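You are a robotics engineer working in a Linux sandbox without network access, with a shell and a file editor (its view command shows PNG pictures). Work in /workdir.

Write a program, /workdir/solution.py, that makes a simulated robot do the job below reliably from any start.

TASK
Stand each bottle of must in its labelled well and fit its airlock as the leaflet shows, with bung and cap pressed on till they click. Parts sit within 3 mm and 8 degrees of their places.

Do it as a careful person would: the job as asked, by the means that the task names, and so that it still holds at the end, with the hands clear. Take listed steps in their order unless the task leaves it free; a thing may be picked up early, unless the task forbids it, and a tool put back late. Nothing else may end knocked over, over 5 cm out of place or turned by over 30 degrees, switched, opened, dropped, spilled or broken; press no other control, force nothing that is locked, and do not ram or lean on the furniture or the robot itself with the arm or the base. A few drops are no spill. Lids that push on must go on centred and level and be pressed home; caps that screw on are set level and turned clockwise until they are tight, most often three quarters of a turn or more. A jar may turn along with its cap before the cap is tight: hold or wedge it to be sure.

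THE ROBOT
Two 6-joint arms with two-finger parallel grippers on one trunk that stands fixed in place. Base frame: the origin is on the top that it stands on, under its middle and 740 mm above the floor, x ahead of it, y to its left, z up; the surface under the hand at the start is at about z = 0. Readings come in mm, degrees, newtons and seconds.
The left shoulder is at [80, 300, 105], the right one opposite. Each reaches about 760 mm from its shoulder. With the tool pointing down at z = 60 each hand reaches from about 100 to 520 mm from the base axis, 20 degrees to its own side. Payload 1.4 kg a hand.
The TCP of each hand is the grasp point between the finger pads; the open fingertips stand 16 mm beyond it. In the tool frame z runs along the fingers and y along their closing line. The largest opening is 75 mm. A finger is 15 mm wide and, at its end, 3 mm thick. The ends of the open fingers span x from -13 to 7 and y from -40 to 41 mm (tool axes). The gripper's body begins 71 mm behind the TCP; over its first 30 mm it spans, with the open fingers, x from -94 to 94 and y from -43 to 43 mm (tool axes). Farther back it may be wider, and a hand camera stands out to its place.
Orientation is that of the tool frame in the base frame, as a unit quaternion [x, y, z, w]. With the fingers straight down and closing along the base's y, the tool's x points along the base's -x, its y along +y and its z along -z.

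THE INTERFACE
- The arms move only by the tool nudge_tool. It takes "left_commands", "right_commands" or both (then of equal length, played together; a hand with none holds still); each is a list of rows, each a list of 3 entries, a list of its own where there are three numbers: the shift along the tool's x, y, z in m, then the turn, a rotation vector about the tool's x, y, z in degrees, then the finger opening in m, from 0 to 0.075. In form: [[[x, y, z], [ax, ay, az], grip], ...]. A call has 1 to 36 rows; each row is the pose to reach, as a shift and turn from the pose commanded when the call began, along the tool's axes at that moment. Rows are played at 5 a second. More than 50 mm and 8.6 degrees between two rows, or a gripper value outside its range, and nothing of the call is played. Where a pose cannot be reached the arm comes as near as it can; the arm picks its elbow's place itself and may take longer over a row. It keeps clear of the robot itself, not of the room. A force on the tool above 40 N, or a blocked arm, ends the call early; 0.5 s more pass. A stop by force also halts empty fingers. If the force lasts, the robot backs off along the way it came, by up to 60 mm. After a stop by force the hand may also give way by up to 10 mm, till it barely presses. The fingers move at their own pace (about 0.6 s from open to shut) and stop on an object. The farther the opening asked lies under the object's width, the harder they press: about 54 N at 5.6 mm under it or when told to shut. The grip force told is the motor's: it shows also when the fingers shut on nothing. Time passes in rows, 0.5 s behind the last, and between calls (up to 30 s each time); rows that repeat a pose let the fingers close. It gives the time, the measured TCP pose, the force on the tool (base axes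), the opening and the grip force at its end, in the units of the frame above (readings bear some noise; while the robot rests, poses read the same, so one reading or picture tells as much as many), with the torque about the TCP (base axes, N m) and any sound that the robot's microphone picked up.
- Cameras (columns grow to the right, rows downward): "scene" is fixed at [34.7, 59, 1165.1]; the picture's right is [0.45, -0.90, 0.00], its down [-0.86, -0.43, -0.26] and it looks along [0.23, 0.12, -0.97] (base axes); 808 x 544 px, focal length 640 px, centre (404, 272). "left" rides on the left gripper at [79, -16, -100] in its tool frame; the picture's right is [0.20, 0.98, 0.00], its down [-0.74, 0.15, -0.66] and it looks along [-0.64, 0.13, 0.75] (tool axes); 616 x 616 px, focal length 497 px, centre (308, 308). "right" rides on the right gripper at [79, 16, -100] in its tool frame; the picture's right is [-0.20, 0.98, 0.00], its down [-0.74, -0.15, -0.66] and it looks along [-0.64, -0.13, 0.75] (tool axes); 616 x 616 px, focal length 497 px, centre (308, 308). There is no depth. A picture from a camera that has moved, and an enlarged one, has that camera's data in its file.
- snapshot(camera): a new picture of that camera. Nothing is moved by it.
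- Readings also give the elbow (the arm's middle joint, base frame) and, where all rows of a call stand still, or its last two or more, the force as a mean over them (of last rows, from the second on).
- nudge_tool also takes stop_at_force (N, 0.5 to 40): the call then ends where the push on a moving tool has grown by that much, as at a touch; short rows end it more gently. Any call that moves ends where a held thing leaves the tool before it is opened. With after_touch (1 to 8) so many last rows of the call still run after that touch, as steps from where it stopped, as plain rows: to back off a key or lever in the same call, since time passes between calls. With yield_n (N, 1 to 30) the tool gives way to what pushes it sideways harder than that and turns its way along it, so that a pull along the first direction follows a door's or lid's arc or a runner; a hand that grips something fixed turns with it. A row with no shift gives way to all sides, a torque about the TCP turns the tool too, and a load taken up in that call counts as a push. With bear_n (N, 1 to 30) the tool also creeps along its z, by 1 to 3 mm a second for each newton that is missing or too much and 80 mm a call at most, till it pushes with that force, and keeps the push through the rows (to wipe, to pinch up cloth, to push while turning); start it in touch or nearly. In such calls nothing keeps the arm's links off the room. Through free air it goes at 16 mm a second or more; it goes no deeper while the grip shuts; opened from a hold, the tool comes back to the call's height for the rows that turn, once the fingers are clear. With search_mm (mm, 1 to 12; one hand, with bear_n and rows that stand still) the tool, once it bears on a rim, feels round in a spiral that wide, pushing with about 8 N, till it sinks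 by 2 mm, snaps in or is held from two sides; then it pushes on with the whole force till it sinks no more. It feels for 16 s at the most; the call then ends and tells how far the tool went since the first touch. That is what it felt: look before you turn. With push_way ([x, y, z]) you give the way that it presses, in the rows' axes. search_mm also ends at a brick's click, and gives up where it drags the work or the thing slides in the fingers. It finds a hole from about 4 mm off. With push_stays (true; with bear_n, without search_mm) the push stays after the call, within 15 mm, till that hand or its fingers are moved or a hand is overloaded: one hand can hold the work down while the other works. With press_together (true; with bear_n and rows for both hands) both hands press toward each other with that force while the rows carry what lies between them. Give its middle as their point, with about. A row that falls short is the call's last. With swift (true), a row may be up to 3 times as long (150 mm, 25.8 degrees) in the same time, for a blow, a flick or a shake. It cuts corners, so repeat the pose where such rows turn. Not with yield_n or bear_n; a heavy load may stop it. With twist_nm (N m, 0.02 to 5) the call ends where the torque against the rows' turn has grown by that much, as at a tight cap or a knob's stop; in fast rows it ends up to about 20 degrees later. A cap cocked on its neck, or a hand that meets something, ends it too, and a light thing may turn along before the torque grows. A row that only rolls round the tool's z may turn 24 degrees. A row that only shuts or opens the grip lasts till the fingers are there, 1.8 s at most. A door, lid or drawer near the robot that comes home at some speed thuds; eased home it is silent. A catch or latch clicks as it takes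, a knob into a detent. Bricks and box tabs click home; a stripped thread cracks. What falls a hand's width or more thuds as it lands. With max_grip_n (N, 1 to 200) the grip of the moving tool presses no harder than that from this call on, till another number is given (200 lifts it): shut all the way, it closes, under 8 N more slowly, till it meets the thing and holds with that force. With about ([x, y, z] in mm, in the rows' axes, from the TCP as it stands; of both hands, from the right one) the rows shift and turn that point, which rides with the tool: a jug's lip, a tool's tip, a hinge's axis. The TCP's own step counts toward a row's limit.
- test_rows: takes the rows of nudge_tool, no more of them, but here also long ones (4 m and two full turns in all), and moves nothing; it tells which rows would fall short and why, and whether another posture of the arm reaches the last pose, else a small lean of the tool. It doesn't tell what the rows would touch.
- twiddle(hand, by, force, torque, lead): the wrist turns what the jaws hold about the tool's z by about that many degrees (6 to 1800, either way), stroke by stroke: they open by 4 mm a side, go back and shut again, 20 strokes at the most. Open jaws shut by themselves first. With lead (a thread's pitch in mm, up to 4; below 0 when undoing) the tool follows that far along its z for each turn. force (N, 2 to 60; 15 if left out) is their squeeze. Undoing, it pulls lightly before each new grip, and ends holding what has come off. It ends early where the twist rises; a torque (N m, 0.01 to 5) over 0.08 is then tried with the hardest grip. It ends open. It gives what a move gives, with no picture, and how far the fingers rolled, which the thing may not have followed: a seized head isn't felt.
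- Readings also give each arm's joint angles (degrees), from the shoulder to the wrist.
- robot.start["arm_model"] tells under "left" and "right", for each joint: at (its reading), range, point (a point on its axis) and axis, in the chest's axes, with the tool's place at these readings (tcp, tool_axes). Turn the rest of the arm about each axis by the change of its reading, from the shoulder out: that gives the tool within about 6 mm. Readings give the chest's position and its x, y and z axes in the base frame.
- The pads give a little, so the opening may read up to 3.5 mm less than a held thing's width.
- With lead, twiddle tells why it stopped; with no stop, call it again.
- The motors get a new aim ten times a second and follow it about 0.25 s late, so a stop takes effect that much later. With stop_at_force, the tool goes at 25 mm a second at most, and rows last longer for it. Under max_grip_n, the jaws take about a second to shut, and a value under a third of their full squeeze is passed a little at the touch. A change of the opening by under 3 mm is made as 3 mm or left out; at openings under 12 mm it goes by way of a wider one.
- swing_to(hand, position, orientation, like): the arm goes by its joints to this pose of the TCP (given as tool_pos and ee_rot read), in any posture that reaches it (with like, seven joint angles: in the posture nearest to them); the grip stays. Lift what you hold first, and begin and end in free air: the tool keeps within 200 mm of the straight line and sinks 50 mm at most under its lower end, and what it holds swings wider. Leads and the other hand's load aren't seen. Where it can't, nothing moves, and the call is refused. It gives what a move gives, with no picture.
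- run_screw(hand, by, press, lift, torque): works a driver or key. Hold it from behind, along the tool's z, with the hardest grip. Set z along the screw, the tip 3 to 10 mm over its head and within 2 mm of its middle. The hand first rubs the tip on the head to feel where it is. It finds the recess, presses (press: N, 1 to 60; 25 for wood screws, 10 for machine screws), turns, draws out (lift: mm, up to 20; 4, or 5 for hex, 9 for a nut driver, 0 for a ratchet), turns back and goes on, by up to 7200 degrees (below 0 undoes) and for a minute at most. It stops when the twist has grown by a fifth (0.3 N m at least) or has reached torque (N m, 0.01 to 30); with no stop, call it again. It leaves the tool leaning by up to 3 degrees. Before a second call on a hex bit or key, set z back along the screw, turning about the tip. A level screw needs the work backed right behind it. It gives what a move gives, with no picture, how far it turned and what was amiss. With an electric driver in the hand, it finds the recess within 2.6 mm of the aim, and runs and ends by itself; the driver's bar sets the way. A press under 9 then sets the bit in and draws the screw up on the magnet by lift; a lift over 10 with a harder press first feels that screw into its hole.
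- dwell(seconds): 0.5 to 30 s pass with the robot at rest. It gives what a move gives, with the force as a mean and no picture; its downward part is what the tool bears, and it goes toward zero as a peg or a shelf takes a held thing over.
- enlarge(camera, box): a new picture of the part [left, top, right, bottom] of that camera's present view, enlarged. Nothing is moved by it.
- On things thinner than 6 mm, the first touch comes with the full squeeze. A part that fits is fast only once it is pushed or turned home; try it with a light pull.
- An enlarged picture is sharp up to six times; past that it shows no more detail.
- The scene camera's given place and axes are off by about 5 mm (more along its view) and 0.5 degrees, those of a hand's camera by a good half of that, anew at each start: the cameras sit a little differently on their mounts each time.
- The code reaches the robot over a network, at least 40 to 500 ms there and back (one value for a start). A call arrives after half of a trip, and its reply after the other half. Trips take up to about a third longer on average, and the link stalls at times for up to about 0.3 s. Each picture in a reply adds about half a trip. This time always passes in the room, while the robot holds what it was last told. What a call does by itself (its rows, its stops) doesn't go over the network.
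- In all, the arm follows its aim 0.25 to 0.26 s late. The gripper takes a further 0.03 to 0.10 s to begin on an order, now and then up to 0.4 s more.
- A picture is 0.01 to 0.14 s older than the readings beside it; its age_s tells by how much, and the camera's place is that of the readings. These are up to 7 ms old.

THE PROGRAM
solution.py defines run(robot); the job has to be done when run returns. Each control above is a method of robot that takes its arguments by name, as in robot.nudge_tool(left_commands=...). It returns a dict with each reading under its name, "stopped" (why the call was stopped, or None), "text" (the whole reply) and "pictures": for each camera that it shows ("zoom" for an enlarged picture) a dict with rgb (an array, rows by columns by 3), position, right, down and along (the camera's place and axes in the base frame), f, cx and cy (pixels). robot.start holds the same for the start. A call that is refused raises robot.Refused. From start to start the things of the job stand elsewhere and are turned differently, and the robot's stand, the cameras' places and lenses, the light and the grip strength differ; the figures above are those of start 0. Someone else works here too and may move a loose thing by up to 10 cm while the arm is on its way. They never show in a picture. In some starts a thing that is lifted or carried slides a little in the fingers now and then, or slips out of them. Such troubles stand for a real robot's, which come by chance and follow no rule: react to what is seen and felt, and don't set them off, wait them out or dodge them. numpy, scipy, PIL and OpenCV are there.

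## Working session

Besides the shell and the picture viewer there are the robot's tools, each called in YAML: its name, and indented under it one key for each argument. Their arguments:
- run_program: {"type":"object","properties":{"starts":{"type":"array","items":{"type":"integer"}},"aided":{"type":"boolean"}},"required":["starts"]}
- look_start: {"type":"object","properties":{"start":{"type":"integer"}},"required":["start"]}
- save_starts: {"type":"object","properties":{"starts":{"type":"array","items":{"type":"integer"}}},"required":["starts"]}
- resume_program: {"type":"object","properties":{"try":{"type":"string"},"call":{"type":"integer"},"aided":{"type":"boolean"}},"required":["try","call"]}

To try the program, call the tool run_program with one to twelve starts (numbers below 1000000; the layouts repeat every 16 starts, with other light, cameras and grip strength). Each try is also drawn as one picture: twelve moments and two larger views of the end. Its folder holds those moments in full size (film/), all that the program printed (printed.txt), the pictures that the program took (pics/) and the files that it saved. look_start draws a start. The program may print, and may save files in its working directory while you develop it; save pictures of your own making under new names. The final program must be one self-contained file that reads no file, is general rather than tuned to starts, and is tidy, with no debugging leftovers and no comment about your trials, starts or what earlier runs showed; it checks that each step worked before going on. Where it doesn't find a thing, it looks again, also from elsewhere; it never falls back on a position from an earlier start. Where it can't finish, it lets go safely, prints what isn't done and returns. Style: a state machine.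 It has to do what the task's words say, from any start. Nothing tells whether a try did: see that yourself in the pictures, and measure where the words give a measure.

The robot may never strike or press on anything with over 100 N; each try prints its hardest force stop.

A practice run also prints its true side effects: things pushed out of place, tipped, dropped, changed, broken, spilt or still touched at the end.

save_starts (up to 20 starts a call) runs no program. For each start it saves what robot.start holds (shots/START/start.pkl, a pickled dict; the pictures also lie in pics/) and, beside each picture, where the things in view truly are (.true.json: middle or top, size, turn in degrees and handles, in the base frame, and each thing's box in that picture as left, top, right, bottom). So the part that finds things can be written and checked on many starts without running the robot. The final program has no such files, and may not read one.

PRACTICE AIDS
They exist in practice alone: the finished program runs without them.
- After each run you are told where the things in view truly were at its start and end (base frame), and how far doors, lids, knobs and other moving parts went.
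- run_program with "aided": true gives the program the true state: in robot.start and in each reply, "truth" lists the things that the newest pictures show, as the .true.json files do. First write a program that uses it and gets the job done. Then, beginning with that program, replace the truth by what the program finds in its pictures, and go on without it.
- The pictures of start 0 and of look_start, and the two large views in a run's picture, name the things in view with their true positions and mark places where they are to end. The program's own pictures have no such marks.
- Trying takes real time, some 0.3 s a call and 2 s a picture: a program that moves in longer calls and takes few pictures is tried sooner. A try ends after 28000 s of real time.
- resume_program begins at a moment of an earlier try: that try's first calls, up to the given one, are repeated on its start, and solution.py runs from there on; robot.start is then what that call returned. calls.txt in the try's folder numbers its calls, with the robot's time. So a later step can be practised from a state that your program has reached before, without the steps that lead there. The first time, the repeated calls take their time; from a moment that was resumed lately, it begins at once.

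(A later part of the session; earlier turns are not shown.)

```bash
cd /workdir && cat src/70_plan.py src/75_grasp.py src/77_world.py
```

```text
# ---------------------------------------------------------------------------------------------
# Finding room for the arms
# ---------------------------------------------------------------------------------------------

REST = np.array([0.0, -30.0, 85.0, -10.0, 84.0, 6.0])
MAST = beads([0, 0, 20, 55], [-60, 0, 700, 40], 14)
TRANSIT_GAP = 28.0
TALLEST, FRONT = 155.0, 550.0


def base_balls(hand):
    return beads([*arm_root(hand)[:2], 25, 42], [*arm_root(hand), 48], 3)


def arm_balls(hand, q, every=1):
    """The balls of an arm and its open hand; every thins the hand's out."""
    return np.column_stack(body_balls(hand, q, hand_balls(hand, WIDE_OPEN)[::every]))


def balls_of(shape, pose):
    """A row of balls that covers a turned shape."""
    if shape is BOTTLE:
        balls = np.vstack([beads([0, 0, 22, 36], [0, 0, 80, 34], 3), [[0, 0, 128, 20]]])
    else:
        end = min(shape.top / 2, 0.8 * shape.radius)
        balls = beads([0, 0, end, 1.1 * shape.radius], [0, 0, shape.top - end, 1.1 * shape.radius], 3)
    return np.hstack([pose.apply(balls[:, :3]), balls[:, 3:]])


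class Room:
    """The obstacles for one arm: things, the table, the walls, the mast and the other arm."""

    def __init__(self, arm, things, other_balls, sides, wary):
        """wary: things may stand where the map has none, so the hand stays high and short of the leaflet."""
        self.arm, self.hand, self.sides, self.wary = arm, arm.hand, sides, wary
        self.balls = np.vstack([MAST, base_balls(OTHER[arm.hand]), other_balls + [0, 0, 0, 4]])
        self.blocks = [thing for thing in things if isinstance(thing.shape, Block)]
        posts = [[0.0, 0.0, 50.0, 40.0]]
        for thing in things:
            if thing.shape is RACK:
                posts += [[*thing.pose.apply([x, 0, 0])[:2], 13, 30] for x in (-70, 0, 70)]
            elif thing in self.blocks:
                continue
            elif thing.lying:
                posts += [[x, y, r, z + r] for x, y, z, r in balls_of(thing.shape, thing.pose)]
            elif thing.shape is BOTTLE:
                posts += [[*thing.middle[:2], r, thing.pose.pos[2] + top] for r, top in ((30, 102), (17, 142))]
            else:
                posts.append([*thing.middle[:2], thing.shape.radius, thing.pose.pos[2] + thing.shape.top])
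        self.posts = np.array(posts, float)

    def distances(self, centres):
        """From each point to the nearest obstacle other than the table."""
        x, y, z = (centres[..., k, None].astype(np.float32) for k in range(3))
        px, py, radius, top = self.posts.T.astype(np.float32)
        out, up = np.hypot(x - px, y - py) - radius, z - top
        nearest = np.where(np.minimum(out, up) > 0, np.hypot(out, up), np.maximum(out, up)).min(-1)
        bx, by, bz, radius = self.balls.T.astype(np.float32)
        nearest = np.minimum(nearest, (np.sqrt((x - bx) ** 2 + (y - by) ** 2 + (z - bz) ** 2) - radius).min(-1))
        for thing in self.blocks:
            local = thing.pose.local(centres)
            over = abs(local) - thing.shape.size * [0.5, 0.5, 1.0]
            distance = norm(np.maximum(over, 0)) + np.minimum(over.max(-1), 0)
            if thing.shape is EASEL:
                foot, top = easel_face([0], (0, 1))
                distance = np.maximum(distance, (local - foot) @ np.cross([1, 0, 0], unit(top - foot)))
            nearest = np.minimum(nearest, distance)
        return np.minimum(nearest, np.minimum(self.sides[1] - centres[..., 1], centres[..., 1] - self.sides[0]))

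    def gap(self, q, tool_balls, low=False):
        """The least gap round an arm for joint angles (..., 6); low lets fingers and load near the table."""
        centres, radii = body_balls(self.hand, q, tool_balls)
        count, upper = len(tool_balls), slice(len(tool_balls), len(tool_balls) + 5)
        floor = centres[..., 2] - radii + 4
        if low:
            floor[..., :FINGER_BALLS] += 22 * (tool_balls[:FINGER_BALLS, 2] > -25)
        if self.wary:
            floor[..., :count] = np.minimum(floor - TALLEST, FRONT - centres[..., 0] - radii)[..., :count]
        gaps = np.minimum(self.distances(centres) - radii, floor).min(-1)
        base = base_balls(self.hand)
        own = np.concatenate([np.broadcast_to(base[:, :3], centres.shape[:-2] + (3, 3)), centres[..., upper, :]], -2)
        apart = norm(centres[..., :count, None, :] - own[..., None, :, :]) - radii[:count, None]
        return np.minimum(gaps, (apart - np.concatenate([base[:, 3], radii[upper]])).min((-1, -2)))

    def open_to(self, eyes, points):
        """Whether the points (..., 3) are in plain sight of the eyes (..., 3)."""
        return np.all([self.distances(points + share * (eyes - points)) > 0 for share in np.linspace(0.06, 0.9, 9)], 0)


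def between(start, goal, step=3.0):
    return np.linspace(start, goal, int(abs(goal - start).max() / step) + 2)


def route(room, start, goal, tool_balls, upright=None):
    """Joint corners from start to goal through free air (a lazily checked road map), or None.
    upright: a direction in tool axes that has to keep pointing up."""
    hand, random = room.hand, np.random.default_rng(0)
    ends = [forward(hand, q) for q in (start, goal)]
    end_gaps = [room.gap(q, tool_balls) for q in (start, goal)]
    least_offset = min(room.arm.wrist_room(np.array([start, goal])).min() - 3, 40.0)

    def free(q):
        pos, rot = links(hand, q)[3]
        wanted = np.min([np.minimum(gap - 3 + 0.2 * norm(pos - end.pos), TRANSIT_GAP)
                         for end, gap in zip(ends, end_gaps)], 0)
        fine = (room.gap(q, tool_balls) > wanted) & (room.arm.wrist_room(q) > least_offset)
        return fine if upright is None else fine & ((rot @ upright)[:, 2] > np.cos(np.radians(14)))

    count = 500
    bearing, far = random.uniform(-110, 110, count), random.uniform(170, 520, count)
    spots = arm_root(hand) + (level(bearing) * far).T + UP * random.uniform(60, 330, (count, 1))
    if upright is None:
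        turns = tool_rot(bearing + random.normal(0, 15, count), random.uniform(25, 90, count))
    else:
        turns = tool_rot(bearing + random.normal(0, 20, count), np.degrees(np.arctan2(-upright[0], -upright[2])))
    nodes = [inverse(hand, spots, turns)]
    for end in ends:
        inward = unit((arm_root(hand) - end.pos) * [1, 1, 0])
        moves = lattice((-40, 0, 40, 90), [0], (30, 60, 100, 150, 200))
        nodes.insert(0, inverse(hand, end.pos + moves[:, :1] * inward + moves * UP, np.tile(end.rot, (len(moves), 1, 1))))
    nodes = np.vstack(nodes)
    nodes = nodes[room.arm.usable(nodes)]
    nodes = np.vstack([start, goal, nodes[free(nodes)][:160]])
    lengths = norm((nodes[:, None] - nodes) * [1.5, 1.2, 1, 0.6, 0.5, 0.3]) + 8
    checked = set()
    for _ in range(600):
        total, previous = dijkstra(lengths, indices=1, return_predecessors=True)
        if np.isinf(total[0]):
            return None
        path = [0]
        while path[-1] != 1:
            path.append(previous[path[-1]])
        for a, b in zip(path, path[1:]):
            if (a, b) not in checked and not free(between(nodes[a], nodes[b])).all():
                lengths[a, b] = lengths[b, a] = 0.0
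                break
            checked.add((a, b))
        else:
            return nodes[path]
    return None


def timed(corners, speed):
    """Rows along the corners that ease in and out at each; speed is in degrees a row."""
    rows = []
    for start, goal in zip(corners, corners[1:]):
        count = int(1.3 * (abs(goal - start) * [1.2, 1.2, 1.2, 0.8, 0.7, 0.7]).max() / speed) + 2
        share = np.arange(1, count + 1) / count
        rows += list(start + (share - 0.6 * np.sin(2 * np.pi * share) / (2 * np.pi))[:, None] * (goal - start))
    return np.array(rows)


def viewpoints(room, camera, points, rises, facing=None, weights=None):
    """Joint angles from which a hand's camera sees most of the points, best first, each with its rating.
    rises: the range of the camera's elevation; facing: the normal of the face on which the points lie;
    weights: what each point counts, where they lie too far apart for one view."""
    random, count = np.random.default_rng(1), 12000
    bearing = random.uniform(-180, 180, count) if facing is None else heading(facing) + random.uniform(-75, 75, count)
    rot = tool_rot(bearing + 180, 90 - random.uniform(*rises, count)) @ about(2, random.uniform(-180, 180, count))
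    away, far = -rot[:, :, 2], random.uniform(260, 450, count)
    rot = rot @ about(1, random.uniform(12, 28, count))
    shares = np.full(len(points), 1 / len(points)) if weights is None else weights / weights.sum()
    eyes = far[:, None] * away + (points.mean(0) if weights is None else random.choice(points, count, p=shares))
    tcp = eyes - rot @ camera.mount.pos
    q = inverse(room.hand, tcp, rot)
    fine = np.flatnonzero(room.arm.usable(q, 6.0) & (tcp[:, 2] > room.wary * (TALLEST + 45)))[:500]
    fine = fine[room.gap(q[fine], hand_balls(room.hand, WIDE_OPEN)) > 35]
    q, eyes, rot = q[fine], eyes[fine], rot[fine]
    lens = camera.lens(Pose(np.zeros(3)))
    pixels = lens.project((points - eyes[:, None]) @ rot + camera.mount.pos)
    seen = lens.inside(pixels, 30) & (pixels[..., 1] < lens.project(FINGERTIP)[1] - 20) & (norm(points - eyes[:, None]) < 560)
    seen[seen] = room.open_to(np.broadcast_to(eyes[:, None], seen.shape + (3,))[seen],
                              np.broadcast_to(points, seen.shape + (3,))[seen])
    squareness = 1.0 if facing is None else np.clip(away[fine] @ facing / 0.55, 0, 1)
    ratings = seen @ shares * squareness * (1 - far[fine] / 3000 - (abs(q[:, 5]) + abs(q[:, 4] - 90)) / 1500)
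    return [(ratings[k], q[k]) for k in np.argsort(-ratings)]


# ---------------------------------------------------------------------------------------------
# The pieces, and the ways in which a hand can meet them
# ---------------------------------------------------------------------------------------------

@dataclass(frozen=True, eq=False)
class Piece:
    """How a piece is held and how it sits on what is below it."""
    shape: object
    pad: tuple              # the point of the pads (tool x, z) that holds it
    height: float           # the place on its axis that lies there
    width: float
    squeeze: float          # N
    seat: float             # its foot's height over the bottle's foot
    entry: float            # how far over its seat it first meets the piece below
    clear: float            # how far over its seat it passes everything below
    shown: object           # what shows of it when it is seated
    below: object           # what shows of the piece below
    weight: float = 0.1     # N
    clicks: bool = False
    play: bool = False      # it sits with play, so the hand has to centre it

    @property
    def opening(self):
        return self.width + 18.0

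    def grip(self, tilt):
        """Its pose in tool axes when its axis and the fingers make this angle."""
        rot = tool_rot(0.0, tilt).T
        return Pose(np.array([self.pad[0], 0.0, self.pad[1]]) - self.height * rot[:, 2], rot)


STEPS = ("bottle", "bung", "cup", "bell", "cap")
PIECES = {
    **dict.fromkeys(FLAVOURS, Piece(BOTTLE, (-3, 3), 137, 33, 60, 0, 28, 28, Portion(BOTTLE, 40), HOLDER,
                                    weight=4.5, play=True)),
    "bung": Piece(BUNG, (0, 12), 25.5, 32, 25, 126, 16, 16, Portion(BUNG), BOTTLE, clicks=True),
    "cup": Piece(CUP, (-2, 6), 43, 34, 25, 134, 20, 20, Portion(CUP, 20), BUNG),
    "bell": Piece(BELL, (0, 12), 29.5, 19, 20, 168.3, 30, 30, Portion(BELL, 20), Portion(CUP, 20), play=True),
    "cap": Piece(CAP, (-1, 9), 16.5, 41, 25, 182, 8, 20, Portion(CAP), Portion(CUP, 20, 10), clicks=True),
}
TILTS = np.arange(-56, 141, 7)
SPINS = np.arange(-180.0, 180.0, 7.5)
STAND_OFF, RETREAT, LEEWAY = 80.0, 38.0, 20.0

# The tool's ways from a stance: (up, back along the fingers, gap needed there).
PICK_MOVES = ((0, 0, 2), (0, 30, 4), (45, 0, 4), (0, STAND_OFF, 12))


def fit_moves(piece):
    return (0, 0, 3), (0, RETREAT, 4), (piece.clear + 5, 0, 4), (piece.clear + LEEWAY, 0, 10)


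def backed(tool, distance):
    return tool.shifted(-distance * tool.axis)


@dataclass
class Stance:
    """The tool's pose when a hand holds a piece at some place, and how awkward that is."""
    hand: str
    tilt: float
    tool: Pose
    cost: float


def stances(room, piece, part, moves, tilts=TILTS, spins=SPINS):
    """The best stance for each tilt at which the hand can meet a piece, by (hand, tilt)."""
    hand, moves = room.hand, np.array(moves, float)
    grips = [piece.grip(tilt).inverse() for tilt in tilts]
    spun = part.rot @ about(2, spins)
    pos = np.vstack([part.pos + spun @ grip.pos for grip in grips])
    rot = np.vstack([spun @ grip.rot for grip in grips])
    shifts = moves[:, 0, None, None] * UP - moves[:, 1, None, None] * rot[..., 2]
    q = inverse(hand, pos + shifts, np.broadcast_to(rot, shifts.shape + (3,)))
    slack, wrist = room.arm.slack(q), room.arm.wrist_room(q).min(0)
    fine = (slack[0] > 1.5) & (slack.min(0) > -2.5) & (wrist > 34) & (abs(rot[:, 2, 1]) < 0.15) & (rot[:, 2, 2] < 0.2)
    if not fine.any():
        return {}
    q, pos, rot, tilt = q[:, fine], pos[fine], rot[fine], np.repeat(tilts, len(spins))[fine]
    slack, wrist = slack.min(0)[fine], wrist[fine]
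    spare = (room.gap(q, hand_balls(hand, piece.opening), low=True) - moves[:, 2:]).min(0)
    eyes = (pos + shifts[[0, -1]][:, fine]) + rot @ hand_balls(hand, 0)[-1, :3]
    heights = np.linspace(max(piece.height - 45, 4), piece.shape.top, 3)
    hidden = 1 - room.open_to(eyes[..., None, :], part.along(heights[:, None])).mean((0, 2))
    cost = ((np.maximum(16 - spare, 0) / 5) ** 2 + (np.maximum(16 - slack, 0) / 6) ** 2 + 8 * hidden
            + (np.maximum(90 - wrist, 0) / 25) ** 2 + 15 * ((slack < 1.5) | (wrist < 48))
            + ((q[0, :, 4] - 90) / 35) ** 2 + (q[0, :, 5] / 70) ** 2 + (rot[:, 2, 1] / 0.1) ** 2)
    found = {}
    for k in np.argsort(-cost):
        if spare[k] > 0:
            found[hand, tilt[k]] = Stance(hand, tilt[k], Pose(pos[k], rot[k]), cost[k])
    return found


# ---------------------------------------------------------------------------------------------
# The map of the table
# ---------------------------------------------------------------------------------------------

TABLE = lattice(range(30, 720, 3), range(-780, 880, 3), [0])
CELLS = spaced(TABLE, 30) + 20 * UP


def within_reach(hand):
    """For each cell, how well this hand could work there, from 0 to 1."""
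    reach = norm(CELLS - arm_root(hand))
    return (CELLS[:, 0] > 50) * (reach > 140) * np.clip((720 - reach) / 200, 0, 1)


def near(places, distance):
    """Which cells lie within this distance of any of the places."""
    return (norm((CELLS[:, None] - np.reshape(places, (-1, 3)))[..., :2]) < distance).any(1)


def cells_shown(view):
    return view.covers(CELLS) & view.shows(view.project(CELLS[:, None] + arc(20, 0, count=6))).all(1)


def parking_places(arm, eye):
    """Joint angles that hold an arm high over its own side, and the cells that each hides from eye."""
    q = np.array(list(itertools.product(range(-50, 51, 25), range(-60, 1, 15), range(35, 136, 25),
                                        range(-70, 51, 30), REST[4:5], REST[5:])), float)
    centres, radii = body_balls(arm.hand, q, hand_balls(arm.hand, WIDE_OPEN)[::3])
    x, y, z = centres[..., 0], centres[..., 1] * SIDE[arm.hand], centres[..., 2]
    fine = ((x - radii > -300) & (x + radii < 480) & (y - radii > 90) & (y + radii < 415)).all(1)
    fine &= ((z - radii)[:, :16] > 290).all(1) & arm.usable(q, 6.0) & (q[:, 1:4].sum(1) > 15)
    offsets = centres[fine] - eye
    along = offsets @ unit(CELLS - eye).T
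    return q[fine], (norm(offsets)[..., None] ** 2 - along ** 2 < (radii[:, None] + 15) ** 2).any(1)


def hulls_of(things):
    return [cloud for thing in things for cloud in thing.hulls()]


def grounded(view, thing):
    """A thing found in a view, set square on the table where its line of sight meets it."""
    pose = view.eye @ thing.pose
    pivot = pose.along(thing.shape.pivot)
    if pose.axis[2] < 0.7:
        rest = Pose(np.zeros(3), about(2, heading(pose.axis))) @ LYING[thing.name].rest
    else:
        rest = Pose(np.zeros(3), about(2, heading(pose.rot[:, 0])))
    ray, resting = pivot - view.eye.pos, rest.along(thing.shape.pivot)
    shift = pivot + (resting[2] - pivot[2]) / min(ray[2], -0.2 * norm(ray)) * ray - resting
    return Thing(thing.name, rest.shifted(shift * [1, 1, 0]), thing.quality, view.blur(pivot), not view.close)


def same(thing, other):
    gate = 6 + 1.5 * np.hypot(thing.blur, other.blur)
    return thing.lying == other.lying and norm(thing.middle - other.middle) < gate


def combined(new, old):
    """One thing from two sightings of it; the sharper one tells its place."""
    sharper = new if new.blur <= old.blur else old
    return replace(sharper, quality=max(new.quality, old.quality), overhead=new.overhead or old.overhead)


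class World:
    """What stands where: the holder with what is built in its wells, and everything else.
    interest: for each cell, how likely it is to hide something."""

    def __init__(self):
        self.holder = None
        self.others = []
        self.wells = {}
        self.built = dict.fromkeys(FLAVOURS, 0)
        self.misses = []
        self.interest = np.maximum(*map(within_reach, SIDE))

    @contextmanager
    def grown(self, flavours, height):
        """Within this block these stacks count as built up to so many pieces."""
        built = self.built
        self.built = {**built, **dict.fromkeys(flavours, height)}
        try:
            yield
        finally:
            self.built = built

    def name(self, flavour, step):
        return STEPS[step] if step else flavour

    def seat(self, flavour, step):
        height = WELL_FLOOR + PIECES[self.name(flavour, step)].seat
        return Pose(self.holder.pose.apply([self.wells[flavour], 0, height]))

    def support(self, flavour, step):
        """The thing on which the piece of this step sits."""
        step -= 1 + (STEPS[step] == "cap")
        return self.holder if step < 0 else Thing(self.name(flavour, step), self.seat(flavour, step))

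    def standing_on(self, flavour, step):
        """What already stands on that thing."""
        return self.stack(flavour)[3:] if step else self.stacks()

    def stack(self, flavour):
        return [Thing(self.name(flavour, step), self.seat(flavour, step)) for step in range(self.built[flavour])]

    def stacks(self, without=None):
        return [thing for flavour in FLAVOURS if flavour != without for thing in self.stack(flavour)]

    def things(self, without=None):
        """Everything but one loose thing, or but the stack of one flavour."""
        return [thing for thing in [self.holder, *self.others, *self.stacks(without)] if thing not in (None, without)]

    def loose(self, *names):
        return [thing for thing in self.others if thing.name in names]

    def likeliest(self, name):
        return sorted(self.loose(name), key=self.trust, reverse=True)[:self.expected(name)]

    def expected(self, name):
        """How many things of this name should lie about."""
        return KINDS[name].count - sum(thing.name == name for thing in self.stacks())

    def missing(self):
        """The names of the things that are not all known for sure."""
        names = [name for name in PIECES if sum(self.trust(thing) > 0.3 for thing in self.loose(name)) < self.expected(name)]
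        return names if self.holder is not None and self.holder.quality > 0.55 else names + ["holder"]

    def sides(self):
        """The range of y that is known to be free of walls."""
        places = [0.0] + [thing.pose.pos[1] for thing in self.loose(*PIECES) if thing.quality > 0.4]
        return min(-430.0, min(places) - 130), max(430.0, max(places) + 130)

    def trust(self, thing):
        """Things that a hand has looked for in vain count less."""
        return thing.quality * 0.6 ** sum(name == thing.name and norm(place - thing.middle) < 20
                                          for name, place in self.misses)

    def lose(self, thing):
        """Strikes out a thing that a hand has not found in its place."""
        self.others.remove(thing)
        self.misses.append((thing.name, thing.middle))
        self.interest[near(thing.middle, 130)] = 3.0

    def hide_fixed(self, view):
        """Masks the leaflet, which shows pictures of the pieces, and what has been built."""
        view.hide([easel.pose.apply(easel_face((-210, 210), (0, 1))) for easel in self.loose("leaflet")], 6)
        view.hide(hulls_of(self.stacks()), 8)

    def spot(self, view):
        """Notes with a view the things that it shows, in its camera's axes."""
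        places, found = TABLE[view.covers(TABLE + 20 * UP)], []
        with view.masking():
            if not view.close and not self.wells:
                found += detect(view, [KINDS["leaflet"]], lattice(range(540, 800, 12), range(-504, 620, 12), [0]))[:1]
                view.hide([easel.pose.apply(easel_face((-210, 210), (0, 1))) for easel in found], 6)
            self.hide_fixed(view)
            holders = detect(view, [KINDS["holder"]], places, 0.25)[:1]
            with view.masking():
                view.hide(hulls_of(holders + [self.holder] * bool(self.wells)))
                found += detect(view, [KINDS["rack"]], places, 0.2)
            bottles = detect(view, [KINDS[name] for name in FLAVOURS if self.expected(name)], places, 0.15)
            with view.masking():
                view.hide(hulls_of(bottles), 2)
                parts = detect(view, [kind for kind in PART_KINDS if self.expected(kind.name)], places, 0.25)
            for thing in holders + bottles + parts if view.close else ():
                thing.pose = locate(view, thing.shape, thing.pose, 6.0, 3.0).pose
        view.found = [replace(thing, pose=view.eye.inverse() @ thing.pose) for thing in found + holders + bottles + parts]
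        view.maps.clear()

    def merge(self, view):
        """Keeps the likeliest of the things that a view shows and of those known before."""
        found = [grounded(view, thing) for thing in view.found]
        for thing in found:
            if thing.name == "holder":
                self.merge_holder(thing)
        with view.masking():
            self.hide_fixed(view)
            for name in ("leaflet", "rack", *PIECES):
                things = [thing for thing in found if thing.name == name]
                for old in self.loose(name):
                    twin = next((thing for thing in things if same(thing, old)), None)
                    if twin is not None:
                        things.remove(twin)
                    elif name in PIECES and (view.close or old.overhead) and self.in_plain_sight(view, old):
                        old.quality *= 0.5
                    self.others[self.others.index(old)] = old if twin is None else combined(twin, old)
                ranked = sorted(self.loose(name) + things, key=self.trust, reverse=True)
                self.others = [thing for thing in self.others if thing.name != name]
                self.others += [thing for rank, thing in enumerate(ranked) if self.trust(thing)
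                                > (0.15 if rank < self.expected(name) else 0.45 if name in PIECES else 1.0)]
            view.hide(hulls_of(self.loose(*FLAVOURS)))
            self.interest[cells_shown(view)] *= 0.1 if view.close else np.clip(view.blur(CELLS.mean(0)) / 25, 0.1, 0.7)

    def in_plain_sight(self, view, thing):
        points = np.vstack(thing.hulls())
        nearer = [other for other in self.things(thing) if other.shape in (BOTTLE, HOLDER)
                  and norm(other.middle - view.eye.pos) < norm(thing.middle - view.eye.pos)]
        with view.masking():
            view.hide(hulls_of(nearer), 2)
            return (view.covers(points) & view.shows(view.project(points))).mean() > 0.95

    def merge_holder(self, new):
        """The holder is taken to be elsewhere only if it shows there well, or better than before."""
        old = self.holder or new
        if new.pose.rot[:, 0] @ old.pose.rot[:, 0] < 0:
            new.pose = new.pose @ Pose(np.zeros(3), about(2, 180.0))
        if same(new, old) and angle_between(new.pose.rot[:, 0], old.pose.rot[:, 0]) < 6:
            self.holder = combined(new, old)
        elif new.quality > min(old.quality, 0.55):
            self.holder = new

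    def review(self, view):
        self.spot(view)
        self.merge(view)

    def read_wells(self, view):
        """Learns which must belongs in which well, if enough of the labels show."""
        with view.masking():
            view.hide(hulls_of(self.loose(*PIECES)), 4)
            result = locate(view, HOLDER, self.holder.pose, 14.0, 2.0)
            wells = read_labels(view, result.pose) if result.support > 0.6 else {}
        if len(wells) >= (2 if view.close and self.holder.quality > 0.55 else 3):
            spare = iter(well for well in WELLS if well not in wells.values())
            self.wells = {flavour: wells[flavour] if flavour in wells else next(spare) for flavour in FLAVOURS}
            self.holder.quality = max(self.holder.quality, 0.7)
```

```bash
cd /workdir && cat src/78_choose.py src/80_hand.py
```

```text
# ---------------------------------------------------------------------------------------------
# Choosing the next move
# ---------------------------------------------------------------------------------------------

RELAY_COST = 14.0


@dataclass
class Move:
    """A thing goes from one stance to another: onto the stack of a flavour, or to a spot on the table."""
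    thing: Thing
    pick: Stance
    put: Stance
    goal: Pose
    flavour: str
    cost: float


def least_cost(ways):
    return min([stance.cost for stance in ways.values()], default=99.0)


def cheapest(moves):
    return min(moves, key=lambda move: move.cost, default=None)


class Planner:
    def __init__(self, world, hands):
        self.world, self.hands = world, hands
        self.tried = []

    def room(self, side, without=None, other=None, wary=False):
        """other: balls that stand for the other arm; by default it is taken as it is."""
        other = self.hands[OTHER[side]].body() if other is None else other
        return Room(self.hands[side].arm, self.world.things(without), other, self.world.sides(), wary)

    def free_room(self, side, without=None, wary=False):
        """The room for an arm once the other is parked."""
        return self.room(side, without, arm_balls(OTHER[side], self.hands[OTHER[side]].parking, 3), wary)

    def lookouts(self, stance, flavour):
        """Joint angles from which the other hand can watch a bottle go into its well, best first."""
        side, seat = OTHER[stance.hand], self.world.seat(flavour, 0)
        tools = stance.tool, stance.tool.shifted(50 * UP), backed(stance.tool, RETREAT)
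        room = self.room(side, other=np.vstack([arm_balls(stance.hand, inverse(stance.hand, tool.pos, tool.rot), 3)
                                                for tool in tools]))
        points = np.vstack([seat.apply(np.vstack([arc(38, 34, count=8), arc(25, 75, count=4), arc(25, 125, count=4)])),
                            self.world.holder.pose.apply(lattice((-140, -48, 48, 140), (-46, 46), [44]))])
        return viewpoints(room, self.hands[side].camera, points, (25, 55))

    def ways(self, piece, pose, without, moves, **options):
        """The stances of both hands at a place; those that have failed there cost more."""
        found = {}
        for side in SIDE:
            found.update(stances(self.free_room(side, without), piece, pose, moves, **options))
        for failed in self.tried:
            for stance in found.values():
                distance, angle = failed.tool.apart(stance.tool)
                stance.cost += 5.0 * (failed.hand == stance.hand and distance < 25 and angle < 12)
        return found

    def seatings(self, flavour, step):
        piece = PIECES[self.world.name(flavour, step)]
        found = self.ways(piece, self.world.seat(flavour, step), flavour, fit_moves(piece),
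                          tilts=TILTS[(TILTS > 10) & (TILTS < 96)])
        for stance in found.values():
            stance.cost += min(((stance.tilt - 32) / 12) ** 2, 25.0 if piece.clicks else 6.0)
        for side in SIDE if step == 0 else ():
            own = sorted((stance for stance in found.values() if stance.hand == side), key=lambda stance: stance.cost)
            rating = max([rating for rating, _ in self.lookouts(own[0], flavour)] if own else [], default=0.0)
            for stance in own:
                stance.cost += 50.0 * max(0.55 - rating, 0.0)
        return found

    def urgent_first(self, flavours, step):
        """The stacks in the order of how much harder they get once the others have grown."""
        losses = {}
        for flavour in flavours:
            now = least_cost(self.seatings(flavour, step))
            with self.world.grown(set(flavours) - {flavour}, step + 1):
                losses[flavour] = least_cost(self.seatings(flavour, step)) - now + 0.1 * now
        return sorted(flavours, key=losses.get, reverse=True)

    def spots(self, thing):
        """Free places on the table, well apart, those that both arms reach easily first."""
        low, high = self.world.sides()
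        places = lattice(range(130, 560, 20), np.arange(low + 130, high - 129, 20), [15])
        space = np.min([self.free_room(side, thing).distances(places) for side in SIDE], 0)
        reaches = np.array([norm(places - arm_root(side)) for side in SIDE])
        cost = (np.maximum(110 - space, 0) + 0.5 * np.maximum(reaches.max(0) - 440, 0)
                + np.maximum(260 - reaches.min(0), 0))
        cost[space < thing.shape.radius + 30] = np.inf
        chosen = []
        while len(chosen) < 10 and np.isfinite(cost.min()):
            chosen.append(places[cost.argmin()] * [1, 1, 0])
            cost[norm(places - places[cost.argmin()]) < 75] = np.inf
        return chosen

    def relays(self, thing):
        """The poses in which a thing could be set down and taken anew, each with its stances."""
        piece, rests = PIECES[thing.name], [Pose(np.zeros(3))]
        if thing.shape is CUP:
            rests = [Pose(np.zeros(3), about(2, yaw)) @ LYING["cup"].rest for yaw in range(0, 360, 45)]
        poses = [rest.shifted(spot) for spot in self.spots(thing) for rest in rests]
        return [(pose, self.ways(piece, pose, thing, PICK_MOVES, spins=SPINS[::2])) for pose in poses]

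    def best_move(self, thing, picks, flavour, seatings, step):
        """The direct move of a thing, or None."""
        goal = self.world.seat(flavour, step)
        return cheapest(Move(thing, picks[key], seatings[key], goal, flavour, picks[key].cost + seatings[key].cost)
                        for key in picks if key in seatings)

    def relayed_move(self, thing, picks, seatings):
        """The first move of the best way by one or more spots on the table, or None."""
        relays = [(pose, ways) for pose, ways in self.relays(thing) if ways]
        remaining, moves = {key: stance.cost for key, stance in seatings.items()}, []
        for _ in range(3):
            onward = [min([ways[key].cost + remaining[key] for key in ways if key in remaining], default=np.inf)
                      for _, ways in relays]
            for (pose, ways), rest in zip(relays, onward):
                for key, put in ways.items():
                    cost = put.cost + RELAY_COST + rest
                    remaining[key] = min(remaining.get(key, np.inf), cost)
                    if key in picks and np.isfinite(cost):
                        moves.append(Move(thing, picks[key], put, pose, None, picks[key].cost + cost))
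        return cheapest(moves)

    def laying(self, thing, picks):
        """The best move of a thing to a spot on the table from one of these stances, or None."""
        return cheapest(Move(thing, picks[key], ways[key], pose, None, picks[key].cost + ways[key].cost)
                        for pose, ways in self.relays(thing) for key in picks if key in ways)

    def timely_move(self):
        """A move that brings a piece in before the stacks bar the way to it, or None."""
        for step, name in list(enumerate(STEPS))[1:]:
            for thing in self.world.likeliest(name):
                picks = self.ways(PIECES[name], thing.pose, thing, PICK_MOVES)
                with self.world.grown(FLAVOURS, step):
                    later = least_cost(self.ways(PIECES[name], thing.pose, thing, PICK_MOVES))
                    move = self.laying(thing, picks) if later > least_cost(picks) + RELAY_COST else None
                if move is not None and move.cost + RELAY_COST < later:
                    return move
        return None

    def choose(self, flavours, step):
        """The next move towards giving these stacks the piece of this step, or None."""
        move = None if self.world.stacks() else self.timely_move()
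        if move is not None:
            return move
        for flavour in self.urgent_first(flavours, step):
            name, seatings = self.world.name(flavour, step), self.seatings(flavour, step)
            picks = {thing: self.ways(PIECES[name], thing.pose, thing, PICK_MOVES) for thing in self.world.likeliest(name)}
            moves = [self.best_move(thing, picks[thing], flavour, seatings, step) for thing in picks]
            if seatings and not any(move and move.cost < RELAY_COST for move in moves):
                moves += [self.relayed_move(thing, picks[thing], seatings) for thing in picks if picks[thing]]
            if any(moves):
                return min(filter(None, moves), key=lambda move: move.cost + 4 * (1 - self.world.trust(move.thing)))
        return None


# ---------------------------------------------------------------------------------------------
# A hand that steers by its camera
# ---------------------------------------------------------------------------------------------

FULL_GRIP, HARDEST_PUSH = 60.0, 42.0


def surroundings(shape, pose, margin):
    """Points that frame a shape with some room round it."""
    cloud = pose.apply(np.vstack(shape.hulls()))
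    return np.vstack([cloud + margin * way for way in np.vstack([np.eye(3), -np.eye(3)])])


def carried_to(tool, held, goal):
    """The tool pose nearest in turn to tool that puts a held thing (in tool axes) on goal's axis and foot."""
    rot = aligning((tool @ held).axis, goal.axis) @ tool.rot
    return Pose(goal.pos - rot @ held.pos, rot)


def squared(pose):
    """The same turned solid, with its y as near the tool's y as can be."""
    x = unit(np.cross([0, 1, 0], pose.axis))
    return Pose(pose.pos, np.column_stack([x, np.cross(pose.axis, x), pose.axis]))


def sure(result, shape, what):
    """The pose of a fit, if enough of its outline lies on edges."""
    if result.support < (0.4 if shape.top == BOTTLE.top else 0.55):
        raise Setback(f"{what} is not to be seen where it should be")
    return result.pose


def sought(view, shape, pose, spread, lean):
    return locate(view, shape, pose, spread, 3.0) if spread > 10 else track(view, shape, pose, spread, lean)


class Site:
    """The thing below a seat, with its pose as the hand that works there finds it."""

    def __init__(self, hand, below, seat, standing):
        """below, seat and standing (the things that hide parts of below) are as on the map."""
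        self.hand, self.name, self.shape = hand, below.name, hand.piece.below
        self.pose, self.seat = below.pose, below.pose.local(seat.pos)
        self.cover = [below.pose.local(cloud) for thing in standing for cloud in thing.hulls()]
        self.eye = None

    def over(self, gap):
        return Pose(self.pose.apply(self.seat + gap * UP), self.pose.rot)

    def frame(self, pose, margin):
        if self.shape is HOLDER:
            return surroundings(HOLDER, pose, margin)
        return pose.apply(np.vstack([arc(22 + margin, self.shape.top + z) for z in (margin, -40)]))

    def find_below(self, view, pose, spread):
        view.hide([pose.apply(cloud) for cloud in self.cover], 3.0)
        return sure(sought(view, self.shape, pose, spread, 1.0), self.shape, f"the {self.name} below")

    def sight(self, name, shape, pose, spread):
        """Finds a piece near pose and the thing below in one picture; returns the piece's pose."""
        view = self.hand.camera.look(np.vstack([surroundings(shape, pose, 8), self.frame(self.pose, spread + 3)]))
        pose = sure(track(view, shape, pose, 3.5, 2.0), shape, f"the {name}")
        view.hide([pose.apply(cloud) for cloud in shape.hulls()], 0.7)
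        self.pose = self.find_below(view, self.pose, spread)
        self.eye = self.pose.local(view.eye.pos) - self.seat
        return pose

    def miss(self, pose, height):
        """How far a point on a piece's axis is from its place, and the line of sight to it."""
        return self.over(height).local(pose.along(height)), unit(self.eye - height * UP)

    def beside(self, pose):
        """How far off the middle a bottle rests; its known height makes up for the camera's poor sense of distance."""
        miss, ray = self.miss(pose, 40.0)
        return (miss - np.clip(miss[2], -3, 3) / ray[2] * ray) * [1, 1, 0]


class WatchedSite(Site):
    """A site that the load hides from its own hand, so that the other hand looks on."""

    def __init__(self, hand, below, seat, standing, watcher):
        super().__init__(hand, below, seat, standing)
        self.watcher, self.seen = watcher, below.pose

    def sight(self, name, shape, pose, spread):
        link = self.seen @ self.pose.inverse()
        seen = link @ pose
        view = self.watcher.camera.look(np.vstack([surroundings(shape, seen, spread), self.frame(self.seen, spread)]))
        balls = arm_balls(self.hand.side, self.hand.arm.joints)
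        view.hide_balls(np.column_stack([link.apply(balls[:, :3]), balls[:, 3]]), 0)
        seen = sure(sought(view, shape, seen, spread, 1.0), shape, f"the {name}")
        view.hide([seen.apply(cloud) for cloud in shape.hulls()], 1.5)
        for margin in (spread, 2.0)[spread < 10:]:
            with view.masking():
                self.seen = self.find_below(view, self.seen, margin)
        self.pose = self.seen.turned(aligning(seen.axis, pose.axis), seen.pos).shifted(pose.pos - seen.pos)
        self.eye = self.seen.local(view.eye.pos) - self.seat
        return pose


class Hand:
    """load: the thing in its fingers, in tool axes."""

    def __init__(self, link, side):
        self.side = side
        self.arm = Arm(link, side)
        self.camera = HandCamera(self.arm)
        self.parking = REST
        self.load = None

    @property
    def piece(self):
        return PIECES[self.load.name]

    def balls(self):
        balls = hand_balls(self.side, max(self.arm.opening, self.arm.grip))
        return balls if self.load is None else np.vstack([balls, balls_of(self.load.shape, self.load.pose)])

    def body(self, every=3):
        """Balls that cover the arm and its load; every thins the hand's out."""
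        balls = [arm_balls(self.side, self.arm.joints, every)]
        if self.load is not None:
            balls.append(balls_of(self.load.shape, self.arm.pose @ self.load.pose))
        return np.vstack(balls)

    def travel(self, room, goal):
        """Goes through free air to joint angles."""
        if np.isnan(goal).any():
            raise Setback(f"the {self.side} arm cannot reach there")
        if abs(goal - self.arm.joints).max() < 1.5:
            return
        full = self.load is not None and self.load.shape is BOTTLE
        corners = route(room, self.arm.joints, goal, self.balls(), self.load.pose.axis if full else None)
        if corners is None:
            raise NoWay(f"no free way for the {self.side} arm")
        self.arm.follow(timed(corners, 4.0 if full else 6.0))

    def reachable(self, tool, centre):
        """The tool's pose, pitched a little about centre if a joint would otherwise pass its limit."""
        options = [tool.turned(turn(angle * tool.rot[:, 1]), centre) for angle in (0, 1.5, -1.5, 3, -3, 5, -5, 7, -7)]
        return next((option for option in options if self.arm.slack(self.arm.solve(option)) > 0.5), tool)

    def steer(self, tool, point, step, free=True):
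        """Goes to a pose, with most care for one point (in tool axes)."""
        goal = tool.apply(point)
        tool = self.reachable(tool, goal)
        if norm(self.arm.pose.apply(point) - goal) > 4.0 or self.arm.pose.apart(tool)[1] > 2.0:
            self.arm.glide(tool, step, free)
        self.arm.trim(point, goal, free)

    def withdraw(self, distance):
        """Draws the fingers back along their length."""
        goal = backed(self.arm.pose, distance)
        self.arm.glide(self.reachable(goal, goal.pos))

    def rise(self, shift):
        goal = self.arm.pose.shifted(shift)
        self.arm.glide(self.reachable(goal, goal.pos))

    # -- Taking a thing

    def find(self, thing):
        """The pose of a thing of the map, as this hand finds it."""
        view = self.camera.look()
        result = locate(view, thing.shape, thing.pose, 14 + thing.blur, 8 if thing.lying else 3)
        pose = sure(result, thing.shape, f"the {thing.name}")
        if thing.shape is BOTTLE and flavour_of(view, pose) != thing.name:
            raise Setback(f"that bottle does not hold the {thing.name} must")
        return pose

    def straddle(self, name, shape, pose, tilt):
        """Brings the open fingers round a piece, of which shape shows; returns its pose."""
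        piece, start = PIECES[name], self.arm.pose
        grip = piece.grip(tilt)
        for distance, tolerance in ((30, 5.0), (0, 1.8)):
            for _ in range(4):
                goal = backed(carried_to(start, grip, pose), distance)
                pad = grip.along(piece.height)
                self.steer(goal, pad, 12.0)
                view = self.camera.look(surroundings(shape, pose, 10))
                pose = sure(track(view, shape, pose), shape, f"the {name}")
                miss = self.arm.pose.local(pose.along(piece.height)) - pad - distance * UP
                if norm(miss) < tolerance:
                    break
        return pose

    def shut(self, name, pose):
        """Shuts the fingers on the piece at pose."""
        piece = PIECES[name]
        self.arm.set_grip(0.0, max_grip_n=piece.squeeze)
        self.arm.hold(4)
        held = self.arm.pose.inverse() @ pose
        self.arm.lever = held.along(piece.height) * [1, 0, 1]
        self.load = Thing(name, squared(held.shifted(self.arm.lever - held.along(piece.height))))
        if not self.holds():
            raise Setback(f"the fingers have not got the {name}")

    def holds(self):
        return self.load is not None and 0.55 * self.piece.width < self.arm.opening < self.piece.width + 5

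    def lift(self):
        pose = self.arm.pose @ self.load.pose
        self.arm.carry(self.piece.weight)
        self.rise(45 * (pose.axis if pose.axis[2] > 0.98 else UP))
        self.see_load()

    def outline(self):
        """The shape of the load; the rubber bung gives in the grip."""
        if not self.holds():
            raise Setback(f"the {self.load.name} has left the fingers")
        share = min((self.arm.opening + 1) / self.piece.width, 1.0)
        return Squeezed(BUNG, share) if self.load.shape is BUNG else self.load.shape

    def see_load(self):
        """Measures how the load lies in the fingers."""
        shape, pose = self.outline(), self.arm.pose @ self.load.pose
        view = self.camera.look(surroundings(shape, pose, 8))
        pose = sure(track(view, shape, pose, 3.5, 2.0), shape, f"the {self.load.name} in the hand")
        self.load.pose = squared(self.arm.pose.inverse() @ pose)

    # -- Putting it in its place

    def measure(self, site, spread=4.0, inserted=False):
        """Where the load's foot is, from its seat."""
        shape = self.outline()
        shape = self.piece.shown if inserted and shape is self.load.shape else shape
        pose = site.sight(self.load.name, shape, self.arm.pose @ self.load.pose, spread)
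        self.load.pose = squared(self.arm.pose.inverse() @ pose)
        return site.over(0).local(pose.pos)

    def lower(self, goal):
        """Takes the load to where it may touch something."""
        self.arm.glide(self.reachable(carried_to(self.arm.pose, self.load.pose, goal), goal.pos), 6.0, free=False)

    def hover(self, site, gap, tolerance, tries=5, inserted=False):
        """Centres the load over its seat; returns how far it is still off."""
        for _ in range(tries):
            self.steer(carried_to(self.arm.pose, self.load.pose, site.over(gap)), self.load.pose.pos, 8.0, not inserted)
            miss = self.measure(site, inserted=inserted) - gap * UP
            if norm(miss[:2]) < tolerance and abs(miss[2]) < tolerance + 1.5:
                break
        return norm(miss[:2])

    def push(self, site, force):
        self.arm.bear(self.seated, force * site.pose.axis)

    def aim_at_seat(self, site):
        seat = site.over(0)
        self.seated = self.arm.solve(self.reachable(carried_to(self.arm.pose, self.load.pose, seat), seat.pos))

    def insert(self, site):
        """Lowers the load into its seat, as far as it goes without force."""
        piece = self.piece
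        self.hover(site, piece.clear + 8, 4.0)
        if self.hover(site, piece.entry + 3, 1.2 if piece.play else 0.8) > 2.5:
            raise Setback(f"the {self.load.name} will not stay over its seat")
        gap = 4.0 * piece.play
        self.aim_at_seat(site)
        self.lower(site.over(gap))
        if not piece.play:
            self.push(site, 8.0 if piece.clicks else 5.0)
        if self.measure(site, 6.0, inserted=True)[2] > gap + (5.0 if piece.play or piece.clicks else 2.5):
            raise Setback(f"the {self.load.name} has not gone in")

    def centre(self, site):
        """Centres a load that sits with play. A bottle is set down; a bell drops the last bit."""
        if self.load.shape is not BOTTLE:
            self.hover(site, 2.5, 0.7, 4, inserted=True)
            return
        aside = np.zeros(3)
        for _ in range(4):
            goal = site.over(0).shifted(site.pose.rot @ aside)
            self.steer(carried_to(self.arm.pose, self.load.pose, goal.shifted(4 * goal.axis)), self.load.pose.pos, 6.0, False)
            self.lower(goal.shifted(-4 * goal.axis))
            self.measure(site, inserted=True)
            beside = site.beside(self.arm.pose @ self.load.pose)
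            if norm(beside) < 1.0:
                break
            aside -= 0.85 * beside
        self.unburden()

    def unburden(self):
        """Lets the table or the seat take the load over."""
        self.arm.carry(0.0)
        self.arm.bear(self.arm.joints)

    def press(self, site, clicks):
        """Pushes ever harder until there is a click beyond the count of clicks, then eases off."""
        self.arm.set_grip(0.0, max_grip_n=FULL_GRIP)
        for force in np.arange(15.0, HARDEST_PUSH + 1, 3.0):
            if self.arm.link.clicks == clicks:
                self.arm.stroke(self.seated, site.pose.axis, force)
        self.push(site, 1.0)

    def set_down(self, goal):
        """Lowers the load on to the table at goal; returns the pose in which it has come to rest."""
        self.see_load()
        self.steer(carried_to(self.arm.pose, self.load.pose, goal.shifted(12 * UP)), self.load.pose.pos, 8.0)
        for depth in range(-2, 20, 4):
            self.lower(goal.shifted(-depth * UP))
            if (self.arm.pose @ self.load.pose).pos[2] - goal.pos[2] > 4.0 - depth:
                break
        self.unburden()
        return self.arm.pose @ self.load.pose

    def let_go(self):
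        opening = self.piece.opening if self.load else max(self.arm.grip, self.arm.opening)
        self.load = None
        self.arm.carry(0.0)
        self.arm.set_grip(opening, max_grip_n=200)
        self.arm.hold(2)

    def inspect(self, name, site):
        """The pose of a piece that should sit on a site, and whether it sits there well."""
        piece = PIECES[name]
        pose = site.sight(name, piece.shown, site.over(0), 5.0)
        miss, ray = site.miss(pose, piece.shown.above)
        slack = 2.5 * (piece.shape is BOTTLE)
        return pose, (norm(np.cross(miss, ray)) < 2.0 + slack and abs(miss @ ray) < 7.0 + slack
                      and angle_between(pose.axis, site.pose.axis) < 6.0)
```

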